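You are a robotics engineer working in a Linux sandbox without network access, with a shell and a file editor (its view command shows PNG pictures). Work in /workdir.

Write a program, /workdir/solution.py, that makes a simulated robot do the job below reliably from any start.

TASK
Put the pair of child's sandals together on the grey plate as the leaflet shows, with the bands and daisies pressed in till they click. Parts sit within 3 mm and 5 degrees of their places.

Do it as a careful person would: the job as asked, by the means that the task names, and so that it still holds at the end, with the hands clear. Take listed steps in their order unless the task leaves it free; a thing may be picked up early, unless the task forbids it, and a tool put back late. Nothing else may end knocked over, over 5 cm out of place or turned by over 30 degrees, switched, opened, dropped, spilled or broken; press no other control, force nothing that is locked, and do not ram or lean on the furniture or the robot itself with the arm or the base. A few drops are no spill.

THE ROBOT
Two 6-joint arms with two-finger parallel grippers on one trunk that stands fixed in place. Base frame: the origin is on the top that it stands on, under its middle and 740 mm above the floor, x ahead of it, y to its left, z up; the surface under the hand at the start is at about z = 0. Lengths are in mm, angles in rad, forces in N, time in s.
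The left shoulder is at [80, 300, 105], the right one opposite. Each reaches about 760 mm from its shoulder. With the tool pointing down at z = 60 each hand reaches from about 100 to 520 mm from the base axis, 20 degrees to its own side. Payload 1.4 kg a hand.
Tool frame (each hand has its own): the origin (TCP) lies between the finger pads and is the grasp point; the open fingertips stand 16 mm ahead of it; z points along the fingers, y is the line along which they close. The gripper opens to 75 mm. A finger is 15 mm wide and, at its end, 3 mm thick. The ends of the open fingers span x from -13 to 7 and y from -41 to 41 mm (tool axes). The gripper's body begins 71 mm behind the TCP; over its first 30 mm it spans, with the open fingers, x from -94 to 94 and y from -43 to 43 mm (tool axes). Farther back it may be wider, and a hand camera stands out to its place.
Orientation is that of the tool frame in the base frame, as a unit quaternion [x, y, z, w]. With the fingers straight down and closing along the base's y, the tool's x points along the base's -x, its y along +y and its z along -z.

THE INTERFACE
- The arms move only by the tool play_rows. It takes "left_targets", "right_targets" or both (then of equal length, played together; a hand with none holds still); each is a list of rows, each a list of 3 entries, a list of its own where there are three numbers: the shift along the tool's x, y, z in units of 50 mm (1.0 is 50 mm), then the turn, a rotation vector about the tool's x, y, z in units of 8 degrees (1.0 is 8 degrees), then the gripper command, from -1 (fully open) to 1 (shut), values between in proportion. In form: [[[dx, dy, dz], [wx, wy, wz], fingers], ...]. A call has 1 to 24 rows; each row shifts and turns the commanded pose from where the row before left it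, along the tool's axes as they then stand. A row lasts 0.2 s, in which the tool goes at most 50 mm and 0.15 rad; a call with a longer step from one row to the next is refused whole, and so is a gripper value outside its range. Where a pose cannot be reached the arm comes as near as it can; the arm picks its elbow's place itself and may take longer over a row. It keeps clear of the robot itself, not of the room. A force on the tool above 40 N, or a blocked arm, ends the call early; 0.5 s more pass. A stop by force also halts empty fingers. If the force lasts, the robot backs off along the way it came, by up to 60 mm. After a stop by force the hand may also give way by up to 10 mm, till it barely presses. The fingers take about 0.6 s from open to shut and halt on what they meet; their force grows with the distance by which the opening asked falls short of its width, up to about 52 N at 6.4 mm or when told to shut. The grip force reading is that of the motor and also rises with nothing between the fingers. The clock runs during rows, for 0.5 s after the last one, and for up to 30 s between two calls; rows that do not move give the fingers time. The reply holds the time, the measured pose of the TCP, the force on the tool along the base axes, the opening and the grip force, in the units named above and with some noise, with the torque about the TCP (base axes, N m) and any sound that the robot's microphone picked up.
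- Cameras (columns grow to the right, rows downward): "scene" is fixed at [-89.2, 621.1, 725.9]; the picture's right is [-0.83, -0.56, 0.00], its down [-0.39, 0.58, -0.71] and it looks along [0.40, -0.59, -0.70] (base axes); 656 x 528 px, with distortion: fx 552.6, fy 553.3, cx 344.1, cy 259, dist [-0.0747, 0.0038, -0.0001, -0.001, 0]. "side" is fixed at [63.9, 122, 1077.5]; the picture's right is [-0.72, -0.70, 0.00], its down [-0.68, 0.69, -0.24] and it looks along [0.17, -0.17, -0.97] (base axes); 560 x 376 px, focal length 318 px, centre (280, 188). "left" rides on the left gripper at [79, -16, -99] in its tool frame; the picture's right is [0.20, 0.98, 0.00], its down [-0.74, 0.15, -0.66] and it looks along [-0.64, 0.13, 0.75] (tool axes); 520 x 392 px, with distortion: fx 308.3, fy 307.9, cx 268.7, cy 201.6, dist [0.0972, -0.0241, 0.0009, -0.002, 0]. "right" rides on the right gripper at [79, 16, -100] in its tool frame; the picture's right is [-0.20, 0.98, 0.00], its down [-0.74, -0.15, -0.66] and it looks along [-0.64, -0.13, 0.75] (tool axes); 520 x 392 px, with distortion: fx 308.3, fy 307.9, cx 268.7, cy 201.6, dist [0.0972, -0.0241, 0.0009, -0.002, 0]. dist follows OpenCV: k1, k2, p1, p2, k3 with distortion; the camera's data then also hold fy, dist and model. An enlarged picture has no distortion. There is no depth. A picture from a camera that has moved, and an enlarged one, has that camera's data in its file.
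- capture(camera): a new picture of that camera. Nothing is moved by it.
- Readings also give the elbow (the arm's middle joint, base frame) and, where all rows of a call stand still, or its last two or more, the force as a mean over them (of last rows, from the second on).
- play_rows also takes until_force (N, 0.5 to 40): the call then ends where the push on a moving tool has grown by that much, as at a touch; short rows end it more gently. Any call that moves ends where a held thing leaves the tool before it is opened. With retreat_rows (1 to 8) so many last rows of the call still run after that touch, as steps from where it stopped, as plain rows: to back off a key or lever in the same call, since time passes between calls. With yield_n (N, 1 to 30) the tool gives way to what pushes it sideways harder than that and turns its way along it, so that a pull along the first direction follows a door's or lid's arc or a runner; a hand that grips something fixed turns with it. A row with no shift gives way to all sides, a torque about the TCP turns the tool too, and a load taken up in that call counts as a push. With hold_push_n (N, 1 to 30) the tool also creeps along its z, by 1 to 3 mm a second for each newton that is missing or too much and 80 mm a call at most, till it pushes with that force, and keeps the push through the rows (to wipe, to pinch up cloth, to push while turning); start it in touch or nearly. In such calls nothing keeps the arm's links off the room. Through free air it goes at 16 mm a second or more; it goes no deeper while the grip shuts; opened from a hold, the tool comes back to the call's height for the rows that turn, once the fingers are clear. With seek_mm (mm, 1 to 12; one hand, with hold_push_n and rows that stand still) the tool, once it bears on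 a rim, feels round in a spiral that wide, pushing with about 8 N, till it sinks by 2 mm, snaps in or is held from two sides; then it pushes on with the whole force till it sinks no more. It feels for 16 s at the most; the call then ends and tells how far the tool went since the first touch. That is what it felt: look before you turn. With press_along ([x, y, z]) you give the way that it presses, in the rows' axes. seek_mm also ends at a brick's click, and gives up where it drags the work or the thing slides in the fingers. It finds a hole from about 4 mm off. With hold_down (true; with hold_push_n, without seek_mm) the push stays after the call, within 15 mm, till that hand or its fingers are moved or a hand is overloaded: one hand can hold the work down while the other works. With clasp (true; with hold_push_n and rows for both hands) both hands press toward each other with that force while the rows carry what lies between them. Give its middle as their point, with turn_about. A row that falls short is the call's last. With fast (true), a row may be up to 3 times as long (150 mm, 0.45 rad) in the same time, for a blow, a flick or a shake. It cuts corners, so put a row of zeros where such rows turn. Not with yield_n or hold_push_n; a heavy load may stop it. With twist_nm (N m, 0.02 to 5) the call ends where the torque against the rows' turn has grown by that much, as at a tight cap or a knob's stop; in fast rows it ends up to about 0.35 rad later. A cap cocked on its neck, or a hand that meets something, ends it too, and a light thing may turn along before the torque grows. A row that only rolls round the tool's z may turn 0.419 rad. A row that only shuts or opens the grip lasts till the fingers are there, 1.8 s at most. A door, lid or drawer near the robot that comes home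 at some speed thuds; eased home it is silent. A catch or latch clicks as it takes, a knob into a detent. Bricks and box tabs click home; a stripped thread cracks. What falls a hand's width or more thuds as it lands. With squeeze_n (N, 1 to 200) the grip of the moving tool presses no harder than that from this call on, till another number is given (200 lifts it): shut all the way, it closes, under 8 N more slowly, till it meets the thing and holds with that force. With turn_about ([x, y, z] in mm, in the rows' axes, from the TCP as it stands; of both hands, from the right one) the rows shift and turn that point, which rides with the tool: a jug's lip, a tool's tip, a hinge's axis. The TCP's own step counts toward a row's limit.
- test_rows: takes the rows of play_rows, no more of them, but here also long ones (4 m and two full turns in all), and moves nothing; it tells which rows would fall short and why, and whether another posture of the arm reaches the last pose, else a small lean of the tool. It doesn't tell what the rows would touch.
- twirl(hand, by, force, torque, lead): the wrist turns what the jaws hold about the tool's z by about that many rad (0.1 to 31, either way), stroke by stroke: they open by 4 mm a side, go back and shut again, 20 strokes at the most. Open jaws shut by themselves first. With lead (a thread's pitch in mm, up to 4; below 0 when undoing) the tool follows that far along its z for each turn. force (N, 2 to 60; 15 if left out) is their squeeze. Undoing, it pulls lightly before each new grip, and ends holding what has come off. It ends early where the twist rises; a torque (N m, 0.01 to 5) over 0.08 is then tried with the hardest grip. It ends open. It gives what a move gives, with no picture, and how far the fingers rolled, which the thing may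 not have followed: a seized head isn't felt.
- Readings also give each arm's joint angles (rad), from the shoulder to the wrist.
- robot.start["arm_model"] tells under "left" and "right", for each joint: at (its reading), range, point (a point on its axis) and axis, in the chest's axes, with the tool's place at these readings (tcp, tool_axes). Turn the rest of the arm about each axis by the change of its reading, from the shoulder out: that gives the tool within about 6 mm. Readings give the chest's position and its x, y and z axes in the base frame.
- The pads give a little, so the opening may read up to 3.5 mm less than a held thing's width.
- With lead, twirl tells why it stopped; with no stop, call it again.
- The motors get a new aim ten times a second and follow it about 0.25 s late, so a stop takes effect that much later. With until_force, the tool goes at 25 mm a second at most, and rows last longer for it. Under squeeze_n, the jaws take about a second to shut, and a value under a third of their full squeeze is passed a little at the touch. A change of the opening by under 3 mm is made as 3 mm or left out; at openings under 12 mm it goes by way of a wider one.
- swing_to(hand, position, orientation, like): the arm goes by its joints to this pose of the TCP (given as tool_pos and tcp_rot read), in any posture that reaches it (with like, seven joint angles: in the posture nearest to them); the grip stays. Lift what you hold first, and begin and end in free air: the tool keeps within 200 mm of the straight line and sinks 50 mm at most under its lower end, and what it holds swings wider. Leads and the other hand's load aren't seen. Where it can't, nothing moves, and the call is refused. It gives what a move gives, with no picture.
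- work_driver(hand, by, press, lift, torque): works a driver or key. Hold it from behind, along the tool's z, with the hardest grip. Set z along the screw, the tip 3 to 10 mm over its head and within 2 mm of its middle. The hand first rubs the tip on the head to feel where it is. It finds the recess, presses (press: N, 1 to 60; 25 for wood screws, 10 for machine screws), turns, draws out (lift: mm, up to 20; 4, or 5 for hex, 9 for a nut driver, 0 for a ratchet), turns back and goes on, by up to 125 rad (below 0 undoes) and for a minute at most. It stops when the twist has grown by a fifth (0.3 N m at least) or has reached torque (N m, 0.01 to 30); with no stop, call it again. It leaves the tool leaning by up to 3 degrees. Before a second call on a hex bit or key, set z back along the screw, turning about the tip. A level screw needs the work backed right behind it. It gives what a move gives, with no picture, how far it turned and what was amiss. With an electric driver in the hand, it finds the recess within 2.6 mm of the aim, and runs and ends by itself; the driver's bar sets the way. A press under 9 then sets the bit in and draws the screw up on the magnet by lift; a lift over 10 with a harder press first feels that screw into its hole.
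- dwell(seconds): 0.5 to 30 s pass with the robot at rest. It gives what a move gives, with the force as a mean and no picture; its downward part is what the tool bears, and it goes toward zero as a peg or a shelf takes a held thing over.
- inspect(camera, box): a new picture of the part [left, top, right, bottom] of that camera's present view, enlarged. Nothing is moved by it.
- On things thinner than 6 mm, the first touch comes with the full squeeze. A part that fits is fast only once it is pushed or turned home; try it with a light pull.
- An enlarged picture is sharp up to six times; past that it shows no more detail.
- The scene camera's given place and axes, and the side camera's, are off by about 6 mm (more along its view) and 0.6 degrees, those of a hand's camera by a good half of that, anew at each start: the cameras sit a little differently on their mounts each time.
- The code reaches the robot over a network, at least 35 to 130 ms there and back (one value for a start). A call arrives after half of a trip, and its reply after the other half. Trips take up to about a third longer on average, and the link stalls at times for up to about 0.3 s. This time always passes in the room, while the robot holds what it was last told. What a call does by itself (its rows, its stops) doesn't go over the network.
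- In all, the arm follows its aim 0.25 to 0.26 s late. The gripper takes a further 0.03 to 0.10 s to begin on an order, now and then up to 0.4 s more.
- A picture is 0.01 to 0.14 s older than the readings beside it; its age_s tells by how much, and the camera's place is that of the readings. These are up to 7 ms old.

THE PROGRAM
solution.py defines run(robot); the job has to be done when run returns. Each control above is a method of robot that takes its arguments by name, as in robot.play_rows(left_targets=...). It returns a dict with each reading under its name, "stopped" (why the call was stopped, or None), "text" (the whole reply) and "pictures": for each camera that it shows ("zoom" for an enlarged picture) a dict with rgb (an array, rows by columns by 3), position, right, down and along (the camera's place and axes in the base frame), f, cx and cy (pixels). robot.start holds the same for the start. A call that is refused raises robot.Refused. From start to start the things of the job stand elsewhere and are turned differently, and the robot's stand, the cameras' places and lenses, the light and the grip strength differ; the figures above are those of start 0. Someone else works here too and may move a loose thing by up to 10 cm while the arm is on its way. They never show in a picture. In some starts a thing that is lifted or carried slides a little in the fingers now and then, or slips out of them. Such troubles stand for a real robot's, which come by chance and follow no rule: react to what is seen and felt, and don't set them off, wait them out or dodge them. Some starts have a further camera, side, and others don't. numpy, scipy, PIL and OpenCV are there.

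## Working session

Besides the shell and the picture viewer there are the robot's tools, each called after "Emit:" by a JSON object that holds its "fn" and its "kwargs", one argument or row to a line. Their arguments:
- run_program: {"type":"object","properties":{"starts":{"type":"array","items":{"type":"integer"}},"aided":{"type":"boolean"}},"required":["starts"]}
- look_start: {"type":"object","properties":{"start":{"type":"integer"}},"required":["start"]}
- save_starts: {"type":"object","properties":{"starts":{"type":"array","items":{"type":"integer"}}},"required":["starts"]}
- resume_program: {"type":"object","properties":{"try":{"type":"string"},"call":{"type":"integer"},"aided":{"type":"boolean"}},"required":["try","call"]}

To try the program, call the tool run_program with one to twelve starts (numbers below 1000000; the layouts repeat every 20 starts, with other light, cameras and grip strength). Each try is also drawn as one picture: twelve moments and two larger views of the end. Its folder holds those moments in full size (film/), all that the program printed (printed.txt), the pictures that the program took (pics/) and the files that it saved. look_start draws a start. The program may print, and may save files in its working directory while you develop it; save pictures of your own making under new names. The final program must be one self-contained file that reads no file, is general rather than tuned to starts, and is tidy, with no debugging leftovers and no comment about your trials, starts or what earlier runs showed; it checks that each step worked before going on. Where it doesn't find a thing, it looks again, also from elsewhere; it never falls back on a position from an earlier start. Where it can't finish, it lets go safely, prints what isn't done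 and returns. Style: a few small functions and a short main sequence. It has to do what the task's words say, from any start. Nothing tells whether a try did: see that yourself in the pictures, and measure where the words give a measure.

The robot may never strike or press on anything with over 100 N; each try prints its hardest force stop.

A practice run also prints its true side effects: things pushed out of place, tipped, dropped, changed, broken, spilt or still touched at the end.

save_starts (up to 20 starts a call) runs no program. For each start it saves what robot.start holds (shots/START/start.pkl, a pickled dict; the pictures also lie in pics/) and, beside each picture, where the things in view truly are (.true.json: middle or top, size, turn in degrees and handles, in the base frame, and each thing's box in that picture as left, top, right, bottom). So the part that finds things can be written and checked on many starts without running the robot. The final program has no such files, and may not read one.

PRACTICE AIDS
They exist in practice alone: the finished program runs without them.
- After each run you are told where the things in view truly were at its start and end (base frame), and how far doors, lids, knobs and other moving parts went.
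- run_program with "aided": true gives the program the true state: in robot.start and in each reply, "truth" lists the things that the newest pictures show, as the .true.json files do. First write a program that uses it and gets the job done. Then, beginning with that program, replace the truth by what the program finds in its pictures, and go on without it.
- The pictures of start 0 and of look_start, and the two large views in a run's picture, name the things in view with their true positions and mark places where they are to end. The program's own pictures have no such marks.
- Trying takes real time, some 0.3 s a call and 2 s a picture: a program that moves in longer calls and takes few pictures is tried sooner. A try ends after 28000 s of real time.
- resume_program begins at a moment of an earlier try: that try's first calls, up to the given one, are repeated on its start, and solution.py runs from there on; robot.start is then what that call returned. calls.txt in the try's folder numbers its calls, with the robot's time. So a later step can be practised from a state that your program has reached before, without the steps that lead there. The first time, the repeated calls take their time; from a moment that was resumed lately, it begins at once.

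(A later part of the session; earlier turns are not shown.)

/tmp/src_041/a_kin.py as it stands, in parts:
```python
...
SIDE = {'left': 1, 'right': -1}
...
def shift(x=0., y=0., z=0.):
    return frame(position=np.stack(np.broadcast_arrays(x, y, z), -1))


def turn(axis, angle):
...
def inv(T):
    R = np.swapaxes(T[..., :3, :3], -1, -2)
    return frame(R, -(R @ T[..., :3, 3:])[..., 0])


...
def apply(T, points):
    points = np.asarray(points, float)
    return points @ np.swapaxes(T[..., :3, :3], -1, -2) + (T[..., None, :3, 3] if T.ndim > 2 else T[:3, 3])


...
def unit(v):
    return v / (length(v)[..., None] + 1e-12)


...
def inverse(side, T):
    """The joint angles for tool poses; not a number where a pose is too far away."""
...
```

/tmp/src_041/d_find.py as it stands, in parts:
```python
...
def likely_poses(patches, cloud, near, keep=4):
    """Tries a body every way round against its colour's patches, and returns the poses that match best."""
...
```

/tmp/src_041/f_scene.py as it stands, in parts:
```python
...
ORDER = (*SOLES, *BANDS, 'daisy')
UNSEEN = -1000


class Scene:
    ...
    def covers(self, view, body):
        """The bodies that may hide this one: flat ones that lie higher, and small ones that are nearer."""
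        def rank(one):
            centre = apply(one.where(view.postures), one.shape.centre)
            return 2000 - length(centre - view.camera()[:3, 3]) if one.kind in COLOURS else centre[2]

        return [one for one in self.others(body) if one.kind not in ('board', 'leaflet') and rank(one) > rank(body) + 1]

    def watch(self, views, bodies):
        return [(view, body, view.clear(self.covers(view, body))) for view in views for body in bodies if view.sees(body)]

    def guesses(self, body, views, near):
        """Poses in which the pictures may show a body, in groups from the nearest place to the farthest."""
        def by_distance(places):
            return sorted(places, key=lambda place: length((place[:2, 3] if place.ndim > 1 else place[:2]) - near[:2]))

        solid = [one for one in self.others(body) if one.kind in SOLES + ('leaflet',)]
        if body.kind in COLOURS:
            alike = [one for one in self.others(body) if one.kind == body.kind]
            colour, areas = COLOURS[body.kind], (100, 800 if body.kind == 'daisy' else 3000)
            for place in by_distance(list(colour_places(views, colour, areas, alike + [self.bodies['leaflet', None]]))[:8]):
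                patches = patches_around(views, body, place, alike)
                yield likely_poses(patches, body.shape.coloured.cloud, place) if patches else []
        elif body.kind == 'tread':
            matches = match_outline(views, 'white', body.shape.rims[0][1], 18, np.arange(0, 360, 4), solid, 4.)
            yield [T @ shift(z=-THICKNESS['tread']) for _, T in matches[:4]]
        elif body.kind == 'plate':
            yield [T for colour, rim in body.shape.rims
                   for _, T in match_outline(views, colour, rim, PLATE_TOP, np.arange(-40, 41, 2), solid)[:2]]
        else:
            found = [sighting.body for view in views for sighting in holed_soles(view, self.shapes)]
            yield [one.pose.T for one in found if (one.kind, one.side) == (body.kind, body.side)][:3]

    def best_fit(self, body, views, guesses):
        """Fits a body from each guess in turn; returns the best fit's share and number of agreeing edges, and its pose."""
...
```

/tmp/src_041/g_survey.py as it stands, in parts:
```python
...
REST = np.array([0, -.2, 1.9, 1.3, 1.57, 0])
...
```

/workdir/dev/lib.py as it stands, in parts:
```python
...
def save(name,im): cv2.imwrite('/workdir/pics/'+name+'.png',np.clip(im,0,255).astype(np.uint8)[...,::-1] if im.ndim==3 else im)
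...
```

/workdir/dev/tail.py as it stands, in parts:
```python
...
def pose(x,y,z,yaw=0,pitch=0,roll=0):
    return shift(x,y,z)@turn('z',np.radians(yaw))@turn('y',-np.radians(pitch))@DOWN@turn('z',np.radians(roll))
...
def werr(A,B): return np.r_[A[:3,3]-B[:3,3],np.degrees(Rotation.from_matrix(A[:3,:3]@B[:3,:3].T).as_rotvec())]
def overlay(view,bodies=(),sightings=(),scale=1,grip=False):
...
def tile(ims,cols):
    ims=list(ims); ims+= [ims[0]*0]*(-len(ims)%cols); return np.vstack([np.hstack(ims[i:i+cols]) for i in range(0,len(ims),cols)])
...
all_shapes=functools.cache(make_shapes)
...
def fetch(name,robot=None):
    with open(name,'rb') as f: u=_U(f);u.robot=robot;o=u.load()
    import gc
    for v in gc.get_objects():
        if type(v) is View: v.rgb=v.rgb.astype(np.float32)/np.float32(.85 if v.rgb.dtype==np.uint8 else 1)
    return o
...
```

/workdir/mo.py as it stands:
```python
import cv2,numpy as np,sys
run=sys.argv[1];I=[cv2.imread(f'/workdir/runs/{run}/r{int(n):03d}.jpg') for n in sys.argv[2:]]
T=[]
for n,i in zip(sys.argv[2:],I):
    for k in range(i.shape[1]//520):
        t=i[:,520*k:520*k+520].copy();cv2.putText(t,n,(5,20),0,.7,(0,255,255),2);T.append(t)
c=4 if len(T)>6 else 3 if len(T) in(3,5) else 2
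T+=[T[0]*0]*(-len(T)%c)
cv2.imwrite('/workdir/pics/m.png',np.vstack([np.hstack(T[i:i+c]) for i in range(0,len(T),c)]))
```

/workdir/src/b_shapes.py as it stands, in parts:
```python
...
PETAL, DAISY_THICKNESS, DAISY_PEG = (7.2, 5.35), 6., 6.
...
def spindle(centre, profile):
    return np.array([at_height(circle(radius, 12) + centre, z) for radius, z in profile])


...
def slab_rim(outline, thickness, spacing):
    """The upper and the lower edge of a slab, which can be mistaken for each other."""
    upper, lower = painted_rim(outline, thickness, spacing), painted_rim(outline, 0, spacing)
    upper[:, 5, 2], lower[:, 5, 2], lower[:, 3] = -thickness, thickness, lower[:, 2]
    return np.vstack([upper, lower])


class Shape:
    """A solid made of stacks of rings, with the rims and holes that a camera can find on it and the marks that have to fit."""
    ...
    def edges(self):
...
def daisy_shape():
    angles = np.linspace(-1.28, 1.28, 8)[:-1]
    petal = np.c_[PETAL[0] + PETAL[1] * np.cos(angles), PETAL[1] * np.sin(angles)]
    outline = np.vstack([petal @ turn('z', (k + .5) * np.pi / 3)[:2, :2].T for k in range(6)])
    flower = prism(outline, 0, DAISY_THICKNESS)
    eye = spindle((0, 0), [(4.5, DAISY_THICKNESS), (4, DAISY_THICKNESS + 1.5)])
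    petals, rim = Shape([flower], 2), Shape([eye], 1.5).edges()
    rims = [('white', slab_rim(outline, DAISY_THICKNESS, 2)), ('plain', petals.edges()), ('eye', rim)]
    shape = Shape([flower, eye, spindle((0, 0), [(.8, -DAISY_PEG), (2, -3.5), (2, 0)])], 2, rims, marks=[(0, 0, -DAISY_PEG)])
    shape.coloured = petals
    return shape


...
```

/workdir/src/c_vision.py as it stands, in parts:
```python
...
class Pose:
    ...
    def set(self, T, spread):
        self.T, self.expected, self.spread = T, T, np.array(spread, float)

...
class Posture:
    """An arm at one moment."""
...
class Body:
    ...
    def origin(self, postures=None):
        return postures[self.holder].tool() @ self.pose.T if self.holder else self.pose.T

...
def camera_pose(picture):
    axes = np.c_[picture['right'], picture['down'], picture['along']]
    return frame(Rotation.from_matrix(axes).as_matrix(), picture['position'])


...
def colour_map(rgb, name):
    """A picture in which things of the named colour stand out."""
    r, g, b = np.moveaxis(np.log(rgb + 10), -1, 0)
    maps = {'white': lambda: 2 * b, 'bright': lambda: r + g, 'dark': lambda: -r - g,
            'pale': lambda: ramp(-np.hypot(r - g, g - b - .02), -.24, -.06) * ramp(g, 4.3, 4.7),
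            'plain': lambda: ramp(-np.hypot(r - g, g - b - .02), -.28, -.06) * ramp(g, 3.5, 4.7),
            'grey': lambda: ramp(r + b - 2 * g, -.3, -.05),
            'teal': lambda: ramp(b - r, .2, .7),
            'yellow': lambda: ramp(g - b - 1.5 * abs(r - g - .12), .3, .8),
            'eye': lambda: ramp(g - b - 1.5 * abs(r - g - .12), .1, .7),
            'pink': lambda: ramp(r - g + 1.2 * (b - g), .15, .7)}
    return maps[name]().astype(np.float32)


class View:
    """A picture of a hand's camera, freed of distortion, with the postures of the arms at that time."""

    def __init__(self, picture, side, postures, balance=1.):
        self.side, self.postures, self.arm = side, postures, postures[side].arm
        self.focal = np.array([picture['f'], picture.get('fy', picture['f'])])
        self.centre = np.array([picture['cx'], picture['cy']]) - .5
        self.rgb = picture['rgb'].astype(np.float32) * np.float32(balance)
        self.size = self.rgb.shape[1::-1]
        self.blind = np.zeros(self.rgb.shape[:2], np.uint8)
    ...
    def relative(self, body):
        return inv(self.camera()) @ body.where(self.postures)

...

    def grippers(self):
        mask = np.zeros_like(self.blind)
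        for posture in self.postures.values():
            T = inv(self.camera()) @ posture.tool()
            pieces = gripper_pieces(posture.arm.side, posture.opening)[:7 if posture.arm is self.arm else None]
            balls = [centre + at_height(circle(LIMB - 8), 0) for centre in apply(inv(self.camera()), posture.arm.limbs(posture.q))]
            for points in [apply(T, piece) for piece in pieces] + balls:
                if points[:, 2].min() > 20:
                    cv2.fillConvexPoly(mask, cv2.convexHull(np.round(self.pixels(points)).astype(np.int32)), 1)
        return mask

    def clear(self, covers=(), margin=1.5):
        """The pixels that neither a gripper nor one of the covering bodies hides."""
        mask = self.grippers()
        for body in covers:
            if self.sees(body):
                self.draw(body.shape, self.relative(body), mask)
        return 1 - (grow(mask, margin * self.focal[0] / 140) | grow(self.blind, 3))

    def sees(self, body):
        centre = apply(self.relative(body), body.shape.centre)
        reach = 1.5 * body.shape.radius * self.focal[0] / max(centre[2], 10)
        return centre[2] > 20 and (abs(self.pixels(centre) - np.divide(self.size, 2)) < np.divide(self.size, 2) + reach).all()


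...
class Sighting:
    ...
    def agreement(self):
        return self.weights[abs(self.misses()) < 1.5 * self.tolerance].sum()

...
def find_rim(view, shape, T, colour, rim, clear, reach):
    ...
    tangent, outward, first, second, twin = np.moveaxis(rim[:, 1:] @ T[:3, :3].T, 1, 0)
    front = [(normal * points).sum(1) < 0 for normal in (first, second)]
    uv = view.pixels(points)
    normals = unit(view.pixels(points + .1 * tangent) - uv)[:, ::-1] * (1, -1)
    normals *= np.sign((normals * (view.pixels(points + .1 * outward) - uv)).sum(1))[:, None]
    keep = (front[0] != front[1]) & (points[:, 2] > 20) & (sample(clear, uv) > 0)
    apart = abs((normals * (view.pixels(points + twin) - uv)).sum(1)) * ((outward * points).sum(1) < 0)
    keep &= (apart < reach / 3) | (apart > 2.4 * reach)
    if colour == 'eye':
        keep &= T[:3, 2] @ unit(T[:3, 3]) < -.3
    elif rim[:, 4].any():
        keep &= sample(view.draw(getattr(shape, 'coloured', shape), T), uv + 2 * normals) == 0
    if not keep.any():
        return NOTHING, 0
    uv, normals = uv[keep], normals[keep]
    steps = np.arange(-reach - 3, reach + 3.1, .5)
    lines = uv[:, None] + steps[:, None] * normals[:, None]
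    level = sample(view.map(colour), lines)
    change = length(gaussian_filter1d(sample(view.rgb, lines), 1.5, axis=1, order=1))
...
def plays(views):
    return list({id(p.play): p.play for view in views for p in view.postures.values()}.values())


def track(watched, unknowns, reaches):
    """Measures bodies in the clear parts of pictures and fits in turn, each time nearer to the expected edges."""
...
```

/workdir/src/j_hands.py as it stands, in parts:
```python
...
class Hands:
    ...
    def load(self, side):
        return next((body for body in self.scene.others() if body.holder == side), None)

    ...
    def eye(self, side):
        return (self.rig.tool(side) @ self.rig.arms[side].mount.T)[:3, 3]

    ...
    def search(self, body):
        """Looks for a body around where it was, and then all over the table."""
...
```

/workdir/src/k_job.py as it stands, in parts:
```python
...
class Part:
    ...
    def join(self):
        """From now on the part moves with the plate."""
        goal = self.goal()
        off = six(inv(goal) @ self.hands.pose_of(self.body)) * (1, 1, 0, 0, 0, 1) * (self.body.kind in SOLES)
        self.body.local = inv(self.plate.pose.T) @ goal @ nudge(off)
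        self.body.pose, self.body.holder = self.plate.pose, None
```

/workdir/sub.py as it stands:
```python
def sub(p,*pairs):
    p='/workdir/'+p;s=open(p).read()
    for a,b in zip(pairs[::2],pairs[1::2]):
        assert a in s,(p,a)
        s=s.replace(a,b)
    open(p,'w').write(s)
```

```bash
cd /workdir; python mo.py 044_start46 146 148 149 150; cp pics/m.png pics/m1.png
```

```text
(no output)
```

View /workdir/pics/m1.png

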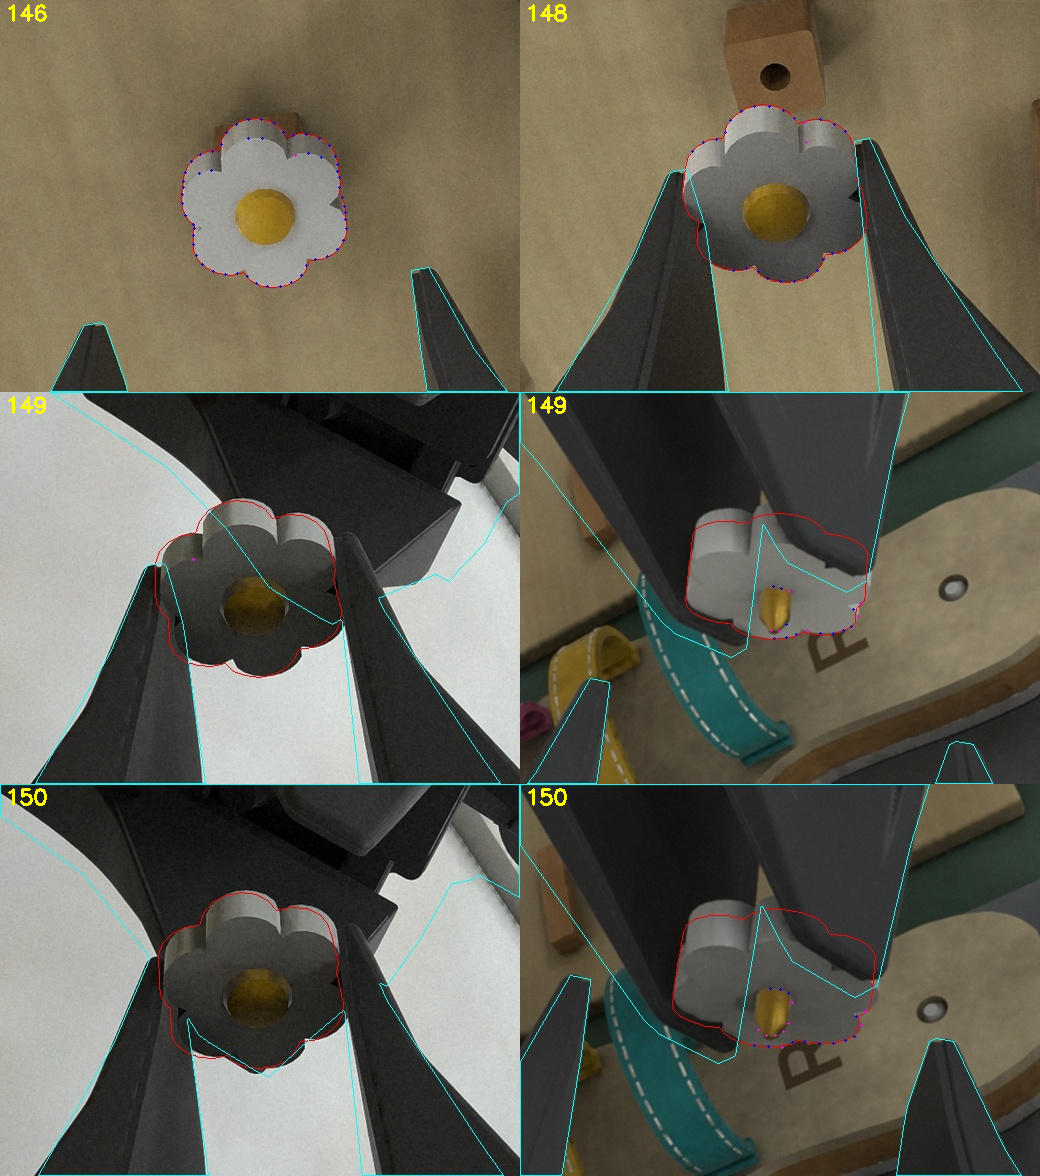

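```bash
cd /workdir; cat src/h_room.py; ls dev; ls runs | sed 's/_start.*//' | uniq -c | tr '\n' ' '; ls runs/*/ -d | head -80 | while read d; do ls $d | grep -E '\.pkl$' | grep -vE '^(s|cp|t)[0-9]+\.pkl' | sed "s|^|$d|"; done | head -60; df -h . | tail -1
```

```text
# ---------------------------------------------------------------- keeping clear

FINE, COARSE = 1, 5
SWEEP = (560, 560, 480, 330, 260, 170)


@functools.cache
def gripper_skin(side, opening):
    """Points on a gripper: close together on the fingertips, wide apart on the rest."""
    def skin(pieces, spacing):
        faces = [piece[corners] for piece in pieces for corners in ConvexHull(piece).simplices]
        return thin_out(np.vstack([fill(face, spacing) for face in faces]), spacing)

    pieces = gripper_pieces(side, opening)
    tips, rest = skin([pieces[0], pieces[3]], 2.5), skin(pieces[1:3] + pieces[4:], 8)
    return np.vstack([tips, rest[rest[:, 2] > -14]]), rest[rest[:, 2] <= -14]


def gripper_balls(side, T, opening):
    return list(zip([apply(T, points) for points in gripper_skin(side, int(opening + .9))], (FINE, COARSE)))


def arm_balls(arm, angles, opening, load=None):
    """An arm and what it holds as groups of balls: their centres and their radius."""
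    tool = arm.base() @ links(arm.side, angles)[-1]
    carried = [(apply(tool @ load.pose.T, some(load.shape.cloud, 400)), COARSE)] if load else []
    return gripper_balls(arm.side, tool, opening) + [(arm.limbs(angles), LIMB)] + carried


def folded(side, angles):
    """Whether the hand's camera comes too near its own forearm."""
    frames = links(side, angles)
    return length(apply(frames[2], LIMBS[1][1]) - apply(frames[-1], [(88, -16 * SIDE[side], -110)])).min(-1) < 75


class Balls:
    """Groups of balls that stand still."""

    def __init__(self, groups):
        self.trees = [(cKDTree(centres), radius) for centres, radius in groups]

    def hits(self, points, radius):
        hit = np.zeros(points.shape[:-1], bool)
        for tree, own in self.trees:
            reach = radius + own + 2
            near = ((points > tree.mins - reach) & (points < tree.maxes + reach)).all(-1)
            hit[near] |= tree.query(points[near], distance_upper_bound=reach)[0] < reach
        return hit


class Relief:
    """How high things stand over the table, for each square mm."""
    CORNER, SIZE = np.array([-250, -850]), np.array([1100, 1700])

    def __init__(self, bodies):
        clouds = [apply(body.where(), body.shape.cloud) for body in bodies if not body.holder]
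        wall = along(np.array([165, -900, 700]), np.array([165, 900, 700]), 1)
        clouds += [apply(body.pose.T, wall) for body in bodies if body.kind == 'leaflet']
        clouds += [at_height(circle(55, 200) + (x, y), top) for x, y, top in ((0, 0, 900), (60, 300, 140), (60, -300, 140))]
        points, heights = np.vstack(clouds), np.zeros(self.SIZE, np.float32)
        np.maximum.at(heights, self.cells(points), points[:, 2])
        self.widened = {0: cv2.morphologyEx(heights, cv2.MORPH_CLOSE, np.ones((6, 6), np.uint8)[1:, 1:])}

    def cells(self, points):
        return tuple(np.clip(points[..., k] - self.CORNER[k], 0, self.SIZE[k] - 1).astype(int) for k in (0, 1))

    def under(self, points, radius):
        if radius not in self.widened:
            self.widened[radius] = cv2.dilate(self.widened[0], np.ones((2 * radius + 1,) * 2, np.uint8))
        return self.widened[radius][self.cells(points)]

    def hits(self, points, radius):
        return points[..., 2] < self.under(points, radius) + radius - FINE


def clear_of(obstacles, groups, extra=0):
    """For each of many postures, whether its balls touch none of the obstacles."""
    clear = np.ones(len(groups[0][0]), bool)
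    for obstacle, (centres, radius) in itertools.product(obstacles, groups):
        clear[clear] = ~obstacle.hits(centres[clear], radius + extra).any(-1)
    return clear


def free_way(arm, start, end, obstacles, opening, load):
    """Joint angles that lead from start to end, with the more room to spare the farther they are from both; or None."""
    def free(steps):
        away = np.minimum(length((steps - start) * SWEEP), length((steps - end) * SWEEP))
        clear = (away < 50) | ~folded(arm.side, steps) & (arm.slack(steps) > .03)
        for beyond, extra in ((110, 9), (60, 4), (15, 0)):
            i = np.flatnonzero(clear & (away > beyond))
            clear[i], away[i] = clear_of(obstacles, arm_balls(arm, steps[i], opening, load), extra), 0
        return clear

    random, ends = np.random.default_rng(0), np.array([start, end])
    raised = np.vstack([ends + by * np.array([0, -1, .5, 0, 0, 0]) for by in (.1, .2, .45)])
    stops = np.vstack([raised, inverse(arm.side, links(arm.side, ends)[-1] @ shift(z=-30)), REST,
                       np.tile(raised, (4, 1)) + random.normal(0, .15, (24, 6)), raised.mean(0) + random.normal(0, .4, (40, 6))])
    stops = stops[arm.slack(stops) > .03]
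    stops, checked = np.vstack([ends, stops[free(stops)]]), set()
    costs = length((stops[:, None] - stops) * SWEEP) + 60
    for _ in range(250):
        way, towards = [0], dijkstra(costs, indices=1, return_predecessors=True)[1]
        while way[-1] > 1 or len(way) == 1:
            way.append(towards[way[-1]])
        if way[-1] < 0:
            return None
        for a, b in zip(way, way[1:]):
            steps = np.linspace(stops[a], stops[b], int(costs[a, b] / 12))
            if (a, b) not in checked and not (free(steps[::4]).all() and free(steps).all()):
                costs[a, b] = costs[b, a] = np.inf
                break
            checked.add((a, b))
        else:
            return list(stops[way[1:]])
    return None


def vantage(arm, now, points, obstacles, screens, backdrop, distances, other_eyes):
    """Free joint angles from which a hand's camera sees the points past the screens.

    The best come first: those that look from another side than the other eyes, and not against the backdrop."""
    random, n, middle = np.random.default_rng(0), 4000, points.mean(0)
    distance, tilt = random.uniform(*distances, n), np.arccos(random.uniform(.3, 1, n))
    cameras = (shift(*middle) @ turn('z', random.uniform(0, 2 * np.pi, n)) @ turn('y', np.pi - tilt)
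               @ turn('z', random.uniform(0, 2 * np.pi, n)) @ shift(z=-distance) @ turn('x', random.uniform(-.35, 0, n)))
    angles = arm.angles(cameras @ inv(arm.mount.T))
    keep = np.flatnonzero((arm.slack(angles) > .08) & ~folded(arm.side, angles))[:600]
    cameras, angles, eyes = cameras[keep], angles[keep], cameras[keep, :3, 3]
    u, v, depth = np.moveaxis(apply(inv(cameras), points), -1, 0)
    seen = (abs(u) < .75 * depth) & (v > -.58 * depth) & (v < .25 * depth) & ((v < -.12 * depth) | (abs(u) < .2 * depth))
    lines = points[:, None] + unit(eyes[:, None] - points)[:, :, None] * np.arange(12, 170, 6.)[:, None]
    for screen in screens:
        seen &= ~screen.hits(lines, 0).any(-1)
    limbs = arm.limbs(angles)[:, None] - eyes[:, None, None]
    rays = unit(points - eyes[:, None])[:, :, None]
    seen &= ((length(np.cross(limbs, rays)) > LIMB) | ((limbs * rays).sum(-1) < 0)).all(-1)
    grazing = 2.5 * ramp(unit(eyes - middle)[:, 2], .65, .3)
    alike = sum(ramp(unit(eyes - middle) @ unit(eye - middle), .4, 1) for eye in other_eyes)
    seen_well = seen & ~backdrop.hits(points[:, None] + rays * np.arange(20, 400, 10.)[:, None], 0).any(-1)
    cost = 3 * (1 - seen_well.mean(1)) + 1.5 * alike + grazing + length(eyes - middle) / 300 + .05 * length(angles - now)
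    for room, i in itertools.product((22, 13), np.argsort(cost)):
        if seen[i].mean() > .3 and clear_of(obstacles, arm_balls(arm, angles[i:i + 1], 75), room)[0]:
            yield angles[i]
D8.pkl
ba.pkl
band7.pkl
cal6.py
cfg.json
d1.py
d2.py
d3.py
d4.py
d5.py
devrun.py
e1.py
e2.py
e3.py
e4.py
e5.py
e6.py
e7.py
e8.py
exp1.py
exp2.py
expbase.py
fake.py
final_037.py
kin.py
kin0.py
lib.py
obs.pkl
off.py
outline.pkl
sfit.py
soles.pkl
t1.py
t2.py
t3.py
t4.py
t5.py
t6.py
t7.py
t8.py
t9.py
tail.py
u1.py
u10.py
u11.py
u12.py
u2.py
u3.py
u4.py
u5.py
u6.py
u7.py
u8.py
u9.py
v1.py
v10.py
v11.py
v12.py
v13.py
v14.py
v15.py
v16.py
v17.py
v18.py
v19.py
v2.py
v20.py
v21.py
v22.py
v23.py
v24.py
v25.py
v3.py
v4.py
v5.py
v6.py
v7.py
v8.py
v9.py
w1.py
w2.py
w3.py
w4.py
w5.py
w6.py
x1.py
      1 002       1 003       1 004       1 005       1 006       1 007       8 008       1 009       1 010      12 011       1 012       1 013       1 014       1 015       1 016       1 017       1 018       1 019       1 020       3 021       1 022       1 023       1 024       1 025       1 026       1 027       1 028       1 029       1 030       2 031       1 032       4 033       1 034       6 035       1 036       1 037       6 038       1 039       1 040       7 041       1 042       1 043      12 044 runs/006_start6/log.pkl
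runs/007_start6/log.pkl
runs/008_start0/log.pkl
runs/008_start11/log.pkl
runs/008_start13/log.pkl
runs/008_start15/log.pkl
runs/008_start18/log.pkl
runs/008_start19/log.pkl
runs/008_start3/log.pkl
runs/008_start8/log.pkl
runs/010_start0/state.pkl
runs/011_start0/raw.pkl
runs/011_start1/raw.pkl
runs/011_start10/raw.pkl
runs/011_start12/raw.pkl
runs/011_start14/raw.pkl
runs/011_start16/raw.pkl
runs/011_start17/raw.pkl
runs/011_start2/raw.pkl
runs/011_start4/raw.pkl
runs/011_start5/raw.pkl
runs/011_start7/raw.pkl
runs/011_start9/raw.pkl
runs/018_start0/v.pkl
runs/021_start0/L.pkl
runs/021_start3/L.pkl
runs/021_start7/L.pkl
runs/022_start3/L.pkl
runs/026_start0/L.pkl
runs/028_start3/L.pkl
runs/029_start3/L.pkl
runs/030_start3/L.pkl
/dev/vda        252G   15G   68G  18% /
```

```bash
cd /workdir; cat dev/fake.py; grep -l "raw.pkl" dev/*.py; cat dev/off.py; head -30 runs/044_start45/calls.txt | cut -c1-300; cat runs/044_start45/pics/003_*.json | head -c 900; ls runs/044_start45/pics | head -8
```

```text
from v7 import *
import traceback
import lib
NOTES=[]
class Fake:
    Refused=type('Refused',(Exception,),{})
    def __init__(s,rig): s.T={h:links(h,REST)[-1] for h in SIDE};s.w={h:75. for h in SIDE};s.clock=0;s.hold={}
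    def reply(s):
        r=dict(stopped=None,clock=s.clock)
        for h in SIDE: r[h+'_joint angles']=np.insert(inverse(h,s.T[h]),2,0);r[h+'_grip_width']=s.w[h];r[h+'_grip_force']=0;r[h+'_ft_force']=0
        return r
    def play_rows(s,until_force=None,squeeze_n=None,**k):
        (h,rows),=k.items();h=h[:-8];assert len(rows)<=24
        for d,w,f in rows:
            assert length(np.array(d))<=1 and length(np.array(w))*8*DEGREE<=.15
            s.T[h]=s.T[h]@nudge(np.r_[np.array(d)*50,np.array(w)*8*DEGREE]);s.w[h]=max((1-f)*37.5,s.hold.get(h,0));s.clock+=.2
            if slack(inverse(h,s.T[h]))<-.0: NOTES.append('LIMIT')
        s.clock+=.5
        return s.reply()
lib.DEAD_BAND=np.zeros(6)
nop=lambda *a,**k:None
lib.dbg=lib.dbg_miss=nop
lib.dbg_way=lambda side,way:NOTES.append('noway') if not way else None
def look_at(self,body,sides,beneath=(),sure=None):
    if len(beneath) and len(sides)<2 and body.holder and NOTES[-1]!='1cam': NOTES.append('1cam')
Hands.look_at=look_at
_take=Hands.take
def take(self,side,body,grasps,i,cameras,skew=np.eye(4)):
    self.rig.robot.hold[side]=grasps.widths[i];NOTES.append(side[0].upper()+('p' if grasps.widths[i]<5 else '')+'%d'%np.degrees(np.arccos(-self.rig.tool(side)[2,2]))+('e%.2f'%self.rig.postures[side].q[2])*bool(self.rig.postures[side].q[2]<.95)+'!'*bool(grasps.costs[i]>1.99)+'SKEW'*bool(skew[1,1]<.999));_take(self,side,body,grasps,i,cameras,skew)
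    body.pose.T=nudge(rng.normal(0,1,6)*spread(1,2))@body.pose.T
Hands.take=take
_lg=Hands.let_go
def let_go(self,side,opening): self.rig.robot.hold[side]=0;_lg(self,side,opening)
Hands.let_go=let_go
lib.dbg_record=nop
def lower(self,cameras,aside):
    side=self.body.holder;self.hands.look_at(self.body,cameras,self.beneath())
    self.rig.go(side,self.tool_at(0));self.rig.go(side,self.tool_at(0));NOTES.append('>%d'%np.degrees(np.arccos(-self.rig.tool(side)[2,2])));return True
Part.lower=lower
_pr=Part.press
def press(self):
    side,touch=self.plan.pressing();NOTES.append('P'+side[0]+'%d'%np.degrees(np.arccos(-touch[2,2])));self.rig.clicks+=1;_pr(self)
Part.press=press
_pd=Part.put_down
def put_down(self): NOTES.append('DOWN');_pd(self);self.body.pose.T=shift(z=5)@self.body.pose.T
Part.put_down=put_down
rng=np.random.default_rng(0)
if __name__=='__main__':
  for st in [int(a) for a in sys.argv[1:]] or NEW+OLD:
    rig,sc,views=scene_of(st);del views;t0=time.time()
    for b in sc.bodies.values(): b.local=np.eye(4)
    rig.robot=Fake(rig);rig.lag=dict.fromkeys(SIDE,np.zeros(6));rig.clicks=0;rig.fingers=dict.fromkeys(SIDE,-1.);rig.read(rig.robot.reply())
    hands=Hands(rig,sc);NOTES.clear()
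    for p in in_order(hands):
            NOTES.append('| '+p.body.kind[:2]+p.body.side[0]);p.clicks_before=rig.clicks
            try:
                for _ in range(8):
                    p.advance()
                    if not p.body.holder and p.is_home(): break
                else: NOTES.append('STUCK')
            except Trouble as e:
                NOTES.append(str(e).upper())
                for h in SIDE: rig.robot.T[h]=links(h,PARKED)[-1]
                rig.read(rig.robot.reply());p.body.holder=None;p.body.pose.T=p.goal();p.turned=np.eye(4)
            p.join()
    print(st,round(time.time()-t0),round(rig.robot.clock),' '.join(NOTES),flush=True)
dev/e2.py
dev/v2.py
from kin import *
exec(open('/workdir/dev/expbase.py').read())
import cv2
def project(p,T,P):
    X=apply(inv(T),P); x=X[...,:2]/X[...,2:]
    if 'dist' in p:
        k1,k2,p1,p2,k3=p['dist']; a,b=x[...,0],x[...,1]; r=a*a+b*b; k=1+k1*r+k2*r*r+k3*r**3
        x=np.stack([a*k+2*p1*a*b+p2*(r+2*a*a),b*k+p1*(r+2*b*b)+2*p2*a*b],-1)
    return x*[p['f'],p.get('fy',p['f'])]+[p['cx'],p['cy']]
def rectify(p,T,F,xr,yr,res):
    x,y=np.meshgrid(np.arange(*xr,res),np.arange(yr[1],yr[0],-res))
    uv=project(p,T,apply(F,np.stack([x,y,0*x],-1))).astype(np.float32)
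    return cv2.remap(p['rgb'],uv[...,0],uv[...,1],cv2.INTER_CUBIC)
def save(name,im): cv2.imwrite('/workdir/pics/'+name+'.png',im[...,::-1] if im.ndim==3 else im)
def grid(im,xr,yr,res,step=10):
    im=im.copy()
    for x in range(int(np.ceil(xr[0]/step))*step,int(xr[1]),step):
        u=int(round((x-xr[0])/res)); im[:,u]=im[:,u]*.6+np.array([255,60,60])*.4; cv2.putText(im,str(x),(u+1,10),0,.35,(255,255,0),1)
    for y in range(int(np.ceil((yr[0]+.01)/step))*step,int(yr[1]),step):
        v=int(round((yr[1]-y)/res)); im[v]=im[v]*.6+np.array([255,60,60])*.4; cv2.putText(im,str(y),(1,v-1),0,.35,(255,255,0),1)
    return im
1 2.6 s play_rows
2 3.5 s play_rows
3 4.9 s play_rows
4 5.8 s play_rows
5 10.2 s play_rows
6 11.0 s play_rows
7 11.2 s capture
8 12.8 s play_rows
9 13.7 s play_rows
10 13.8 s capture
11 16.2 s play_rows
12 17.1 s play_rows
13 17.2 s capture
14 18.7 s play_rows
15 19.5 s play_rows
16 19.6 s capture
17 21.9 s play_rows
18 22.7 s play_rows
19 22.9 s capture
20 25.2 s play_rows
21 26.0 s play_rows
22 26.2 s capture
23 29.2 s play_rows
24 30.1 s play_rows
25 30.2 s capture
26 34.7 s play_rows
27 35.5 s play_rows
28 35.6 s capture
29 37.1 s play_rows
30 38.0 s play_rows
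000_left.json
000_left.png
000_right.json
000_right.png
000_scene.json
000_scene.png
000_side.json
000_side.pngcat: 'runs/044_start45/pics/003_*.json': No such file or directory
```

```bash
cd /workdir; cat dev/v7.py; cat dev/v2.py | head -50; f=$(ls runs/044_start45/pics/*.json | sed -n 6p); echo $f; cat $f; ls runs/044_start45/cp*
```

```text
from v3 import *
PL={'tread':0,'cork':7,'footbed':21}
def scene_of(st):
    rig,views,bodies=cal(st);B=fetch(f'/tmp/sc{st}.pkl');sc=Scene(shapes,B.values())
    for k,b in sc.bodies.items(): b.shape=shapes[k if k[1] else k[0]];b.grasp=None
    for s in SIDE: sc.add('board',s,sc.bodies['cork',s].pose.T)
    return rig,sc,views
def goal_of(sc,kind,side):
    T=sc.bodies['plate',None].pose.T@shift(y=SIDE[side]*SOLE_OFFSET)
    if kind in PL: return T@shift(z=PL[kind])
    T=T@shift(*peg_places('toe' if kind=='daisy' else kind,side).mean(0),26)
    return T@shift(z=SOCKET_TOP) if kind=='daisy' else T
if __name__=='__main__':
  for st in [int(a) for a in sys.argv[1:]] or NEW+OLD:
    rig,sc,views=scene_of(st);out=[];t0=time.time()
    for kind in SOLES+BANDS+('daisy',):
        for side in SIDE:
            b=sc.bodies[kind,side];goal=goal_of(sc,kind,side)
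            P=Planner(rig,b,goal,Relief(sc.others(b)))
            try:
                h,i=P.pick();G=P.grasps.poses[i];tilt=lambda T:round(np.degrees(np.arccos(-T[2,2])))
                o=f'{kind[:2]}{h[0].upper()}{"P" if P.grasps.widths[i]<5 else ""}{tilt(b.pose.T@G)}'
                for _ in range(3):
                    k=P.nearest_goal(h,G,i)
                    if k is not None: o+=f'>{tilt(P.goals[k]@G)}';break
                    if kind in SOLES:
                        T=P.resting_place(h,G,i,np.eye(4));b.pose.T=T;o+=' down%s '%mmdeg(T)[[0,1,2,5]].round().astype(int).tolist();h,i=P.pick();G=P.grasps.poses[i];o+=h[0].upper()
                    else:
                        i,M=P.handover(h,G,i);G=P.grasps.poses[i];h=other(h);o+='*'
            except Trouble as e: o=kind+' '+str(e).upper()
            out.append(o);b.pose.T=goal
    print(st,round(time.time()-t0),' '.join(out),flush=True)
from lib import *
shapes=make_shapes()
NEW=(0,1,2,4,5,7,9,10,12,14,16,17);OLD=(3,8,11,13,15,18,19)
def truths(st):
    import json
    T={}
    for f in glob.glob(f'/workdir/shots/{st}/pics/*.true.json'):
        j=json.load(open(f))
        for t in (j['things'] if isinstance(j,dict) else j):
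            if 'centre' in t: T[t['name'],tuple(t['centre'])]=t
    return list(T.values())
def raw(st):
    if st in NEW:
        rig,views,fingers,_,_=fetch(f'/workdir/runs/011_start{st}/raw.pkl')
        for v,b,c in fingers: b.shape=shapes[int(np.sign(b.pose.T[1,3]))]
        return rig,views,fingers
    arms,views,start=load_old(f'008_start{st}')
    rig=Rig.__new__(Rig);rig.arms=arms;rig.postures=views[-1].postures
    for h in SIDE:
        c=np.array([np.median(v.rgb[250:330,240:300],(0,1)) for v in views if v.side==h and v.tag=='survey'])
        for v in views:
            if v.side==h: v.rgb*=np.median(c[:,1:2]/c,0).astype(np.float32)
    fingers=[]
    for v in views:
        if v.tag=='open':
            for sg in (1,-1):
                b=Body('finger',v.side,shapes[sg],shift(y=sg*.507*v.postures[v.side].opening));b.holder=v.side;fingers.append((v,b,1-grow(v.blind,3)))
    return rig,[v for v in views if v.tag=='survey'],fingers
if __name__=='__main__':
    ims=[]
    for st in [int(a) for a in sys.argv[1:]] or NEW+OLD:
        rig,views,fingers=raw(st)
        bodies,S=calibrate(rig,shapes,views,fingers)
        tr=truths(st);out=[]
        for b in bodies:
            x=[x for x in tr if b.kind in x['name'] and (b.side or '') in x['name']]
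            out.append(b.pose.T[:2,3]-x[0]['centre'][:2] if x else [np.nan]*2)
        print(st,len(bodies),np.nanmean(out,0),np.nanstd(out,0),np.round([support(S,b)[0] for b in bodies],2),'fing',np.round([support(S,b)[0] for v,b,c in fingers],1))
        store(f'/tmp/cal{st}.pkl',(rig,views,bodies))
        if len(ims)<12: ims+=[overlay(v,[b for w,b,c in fingers if w is v],S) for v,_,_ in fingers[::6]]
    save('m',cv2.resize(tile(ims,4),None,fx=.8,fy=.8,interpolation=cv2.INTER_AREA))
runs/044_start45/pics/012_left.json
{"position": [474.4, 436.8, 369.9], "right": [-0.4984, -0.8656, 0.0478], "down": [-0.8574, 0.5003, 0.1207], "along": [-0.1283, 0.0191, -0.9916], "f": 308.3, "cx": 268.7, "cy": 201.6, "fy": 307.9, "dist": [0.0972, -0.0241, 0.0009, -0.002, 0], "model": "radial", "age_s": 0.021}runs/044_start45/cp126.pkl
runs/044_start45/cp167.pkl
runs/044_start45/cp213.pkl
runs/044_start45/cp259.pkl
runs/044_start45/cp329.pkl
runs/044_start45/cp370.pkl
runs/044_start45/cp461.pkl
runs/044_start45/cp551.pkl
runs/044_start45/cp615.pkl
runs/044_start45/cp657.pkl
runs/044_start45/cp745.pkl
runs/044_start45/cp848.pkl
runs/044_start45/cp87.pkl
runs/044_start45/cp904.pkl
```

```bash
cd /workdir; cp -r src /tmp/src_044; cat > /tmp/e.py <<'E'
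import sys; sys.path.insert(0,'/workdir')
from sub import sub
sub('src/b_shapes.py','''    petals, rim = Shape([flower], 2), Shape([eye], 1.5).edges()
    rims = [('white', slab_rim(outline, DAISY_THICKNESS, 2)), ('plain', petals.edges()), ('eye', rim)]
    shape = Shape([flower, eye, spindle((0, 0), [(.8, -DAISY_PEG), (2, -3.5), (2, 0)])], 2, rims, marks=[(0, 0, -DAISY_PEG)])
''','''    peg = spindle((0, 0), [(.8, -DAISY_PEG), (2, -3.5), (2, 0)])
    petals, golden = Shape([flower], 2), np.vstack([Shape([eye], 1.5).edges(), Shape([peg], .7).edges()])
    rims = [('white', slab_rim(outline, DAISY_THICKNESS, 2)), ('plain', petals.edges()), ('golden', golden)]
    shape = Shape([flower, eye, peg], 2, rims, marks=[(0, 0, -DAISY_PEG)])
''')
sub('src/c_vision.py',"""            'eye': lambda""","""            'golden': lambda""",
"""    if colour == 'eye':
        keep &= T[:3, 2] @ unit(T[:3, 3]) < -.3
""","""    if colour == 'golden':
        keep &= T[:3, 2] @ unit(T[:3, 3]) * np.sign(rim[:, 0, 2] - 1) < -.3
""",
'''    def grippers(self):
        mask = np.zeros_like(self.blind)
''','''    def grippers(self, depth=np.inf):
        """The mask of the arms, and of the grippers as far as they are nearer than a depth."""
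        mask = np.zeros_like(self.blind)
''','''            for points in [apply(T, piece) for piece in pieces] + balls:
                if points[:, 2].min() > 20:
''','''            for points in [nearer_part(apply(T, piece), depth) for piece in pieces] + balls:
                if len(points) and points[:, 2].min() > 20:
''','''    def clear(self, covers=(), margin=1.5):
        """The pixels that neither a gripper nor one of the covering bodies hides."""
        mask = self.grippers()
''','''    def clear(self, covers=(), margin=1.5, depth=np.inf):
        """The pixels that neither a gripper nor one of the covering bodies hides."""
        mask = self.grippers(depth)
''','''class View:
''','''def nearer_part(corners, depth):
    """What is left of a convex piece when all beyond a depth is cut off."""
    near = corners[corners[:, 2] <= depth]
    ways = corners[corners[:, 2] > depth][:, None] - near
    return np.vstack([near, *(near + ways * (depth - near[:, 2:]) / ways[..., 2:])])


class View:
''')
sub('src/f_scene.py','''        return [(view, body, view.clear(self.covers(view, body))) for view in views for body in bodies if view.sees(body)]
''','''        return [(view, body, view.clear(self.covers(view, body), depth=apply(view.relative(body), body.shape.corners)[:, 2].max()))
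                for view in views for body in bodies if view.sees(body)]
''','''                yield likely_poses(patches, body.shape.coloured.cloud, place) if patches else []
''','''                poses = likely_poses(patches, body.shape.coloured.cloud, place) if patches else []
                yield poses + [T @ TURNED_OVER for T in poses if body.kind == 'daisy']
''','''UNSEEN = -1000
''','''UNSEEN = -1000
TURNED_OVER = shift(z=DAISY_THICKNESS) @ turn('x', np.pi)
''')
E
python /tmp/e.py
cat > dev/sv.py <<'E'
from lib import *
import json,re,lib
def survey_views(d):
    n0=min(int(re.findall(r'cp(\d+)',f)[0]) for f in glob.glob(d+'/cp*.pkl'))
    H=fetch(f'{d}/cp{n0}.pkl',None);rig=H.rig;views=[]
    shapes=H.scene.shapes=all_shapes()
    for k,b in H.scene.bodies.items(): b.shape=shapes[k if k[1] else k[0]];b.local=getattr(b,'local',np.eye(4))
    for f in sorted(glob.glob(d+'/pics/*.json'),key=lambda f:int(os.path.basename(f).split('_')[0]))[:34]:
        m=re.search(r'(\d+)_(left|right)\.json',f)
        if not m or int(m[1])==0: continue
        p=json.load(open(f));p['rgb']=cv2.imread(f[:-4]+'png')[...,::-1];h=m[2]
        q=inverse(h,camera_pose(p)@inv(rig.arms[h].given_mount))
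        P={s:Posture(rig.arms[s],q if s==h else REST,0.) for s in SIDE}
        views.append(View(p,h,P,rig.balance[h]))
    return H,views[:24]
if __name__=='__main__':
  for pat in sys.argv[1:]:
    for d in sorted(glob.glob('/workdir/runs/'+pat)):
        try: H,views=survey_views(d)
        except Exception as e: print(d,e);continue
        sc=H.scene;out=[]
        for s in SIDE:
            b=sc.bodies['daisy',s];T=b.pose.T
            f=[sc.best_fit(b,views,[X]) for X in (T,T@TURNED_OVER)]
            out.append(' '.join('up%.1f %.2f/%d'%(x[2][2,2],x[0],x[1]) for x in f))
        print(d[-11:],len(views),' | '.join(out),flush=True)
E
cd dev; time python sv.py '044*' '041*'
```

```text
044_start40 24 up1.0 0.76/792 up-1.0 0.60/549 | up1.0 0.71/762 up-1.0 0.60/554
044_start41 24 up1.0 0.79/759 up-1.0 0.63/518 | up1.0 0.82/976 up-1.0 0.68/694
044_start42 24 up1.0 0.78/687 up-1.0 0.63/469 | up1.0 0.52/475 up-1.0 0.46/363
044_start43 24 up1.0 0.86/789 up-1.0 0.68/530 | up1.0 0.71/730 up-1.0 0.59/541
044_start44 24 up1.0 0.67/680 up-1.0 0.57/500 | up1.0 0.60/363 up-1.0 0.53/272
044_start45 24 up1.0 0.74/604 up-1.0 0.58/397 | up-1.0 0.51/401 up1.0 0.56/528
044_start46 24 up1.0 0.82/834 up-1.0 0.64/562 | up-1.0 0.60/528 up1.0 0.76/761
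044_start47 24 up1.0 0.68/567 up-1.0 0.54/378 | up1.0 0.81/834 up-1.0 0.63/565
044_start48 24 up1.0 0.85/1066 up-1.0 0.67/710 | up1.0 0.67/623 up-1.0 0.59/460
044_start49 24 up-0.1 0.63/572 up0.1 0.51/457 | up1.0 0.54/490 up-1.0 0.47/362
044_start50 24 up1.0 0.70/840 up-1.0 0.60/621 | up0.7 0.52/397 up-0.7 0.50/342
044_start51 24 up0.9 0.78/936 up-0.9 0.70/708 | up1.0 0.72/734 up-1.0 0.59/503
041_start10 24 up1.0 0.88/1081 up-1.0 0.69/727 | up0.7 0.80/637 up-0.7 0.70/491
041_start14 24 up1.0 0.70/721 up-1.0 0.55/488 | up1.0 0.82/822 up-1.0 0.63/532
041_start15 24 up0.7 0.62/453 up-0.7 0.60/344 | up1.0 0.67/701 up-1.0 0.59/532
041_start16 24 up1.0 0.80/744 up-1.0 0.66/515 | up1.0 0.75/792 up-1.0 0.61/540
041_start18 24 up1.0 0.73/847 up-1.0 0.62/606 | up1.0 0.81/707 up-1.0 0.64/480
041_start19 24 up1.0 0.82/704 up-1.0 0.59/416 | up1.0 0.74/914 up-1.0 0.61/641
/041_start5 24 up1.0 0.77/772 up-1.0 0.61/502 | up1.0 0.78/764 up-1.0 0.64/531
real	0m45.529s
user	0m43.029s
sys	0m1.079s
```

```bash
cd /workdir/dev; cat > d6.py <<'E'
from d1 import *
ims=[]
for d,ns,flip in [('044_start45',(151,153,155,157,179),1),('044_start46',(148,149,150),1),('044_start49',(149,151,152,153,156,159),0)]:
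    for n in ns:
        H,views,body,beneath,sure=load('/workdir/runs/'+d,n)
        if flip: body.pose.T=body.pose.T@TURNED_OVER
        T0=H.scene and body.origin(views[0].postures)
        body.pose.set(body.pose.T,sure)
        S=track(H.scene.watch(views,[body]),[body.pose]+plays(views),(6,4,2.5,1.5,1))
        print(d,n,[(round(s.agreement()),s.expected) for s in S],werr(body.origin(views[0].postures),T0).round(1))
        if (d[-2:],n) in (('45',155),('45',157),('46',149),('46',150),('49',152),('49',153)): ims+=[cv2.resize(overlay(v,[body],S,grip=True),(520,392)) for v in views]
save('m',tile(ims,4))
E
python d6.py
```

```text
044_start45 151 [(47, 92)] [  0.6  -0.1  -1.1   8.6 -11.9   7.5]
044_start45 153 [(67, 87), (49, 62)] [-0.1  0.5 -0.1  0.3 -0.6  0.5]
044_start45 155 [(67, 86), (48, 66)] [-0.2  0.4 -0.5 -0.4 -0.5 -0.5]
044_start45 157 [(64, 81), (44, 66)] [ 0.4  0.9 -1.5 -0.3 -0.1 -0. ]
044_start45 179 [(78, 99), (44, 63)] [ 0.1  0.6 -0.7 -0.3 -0.3 -0.2]
044_start46 148 [(61, 82)] [0.  2.3 0.2 0.  1.5 0.8]
044_start46 149 [(39, 81), (38, 40)] [-1.2 -1.5 -0.6  0.4  0.2 -0.1]
044_start46 150 [(39, 68), (44, 45)] [-0.8  0.2  0.8  3.9 -3.2  1.3]
044_start49 149 [(91, 100)] [-1.5  1.8 -1.6  2.4 -0.3  1.2]
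044_start49 151 [(62, 64)] [-0.5  0.3  1.2  2.6  0.2  1.1]
044_start49 152 [(62, 65), (16, 21)] [-0.4  0.3 -0.   2.   0.2  0.9]
044_start49 153 [(61, 66), (0, 0)] [ 0.  -0.4 -0.1  0.7 -0.2  1.3]
044_start49 156 [(60, 65), (1, 2)] [-0.3  0.2  0.1  3.2  0.7  0.6]
044_start49 159 [(62, 67), (2, 2)] [ 0.3 -0.4  0.2  1.5 -0.   1.5]
```

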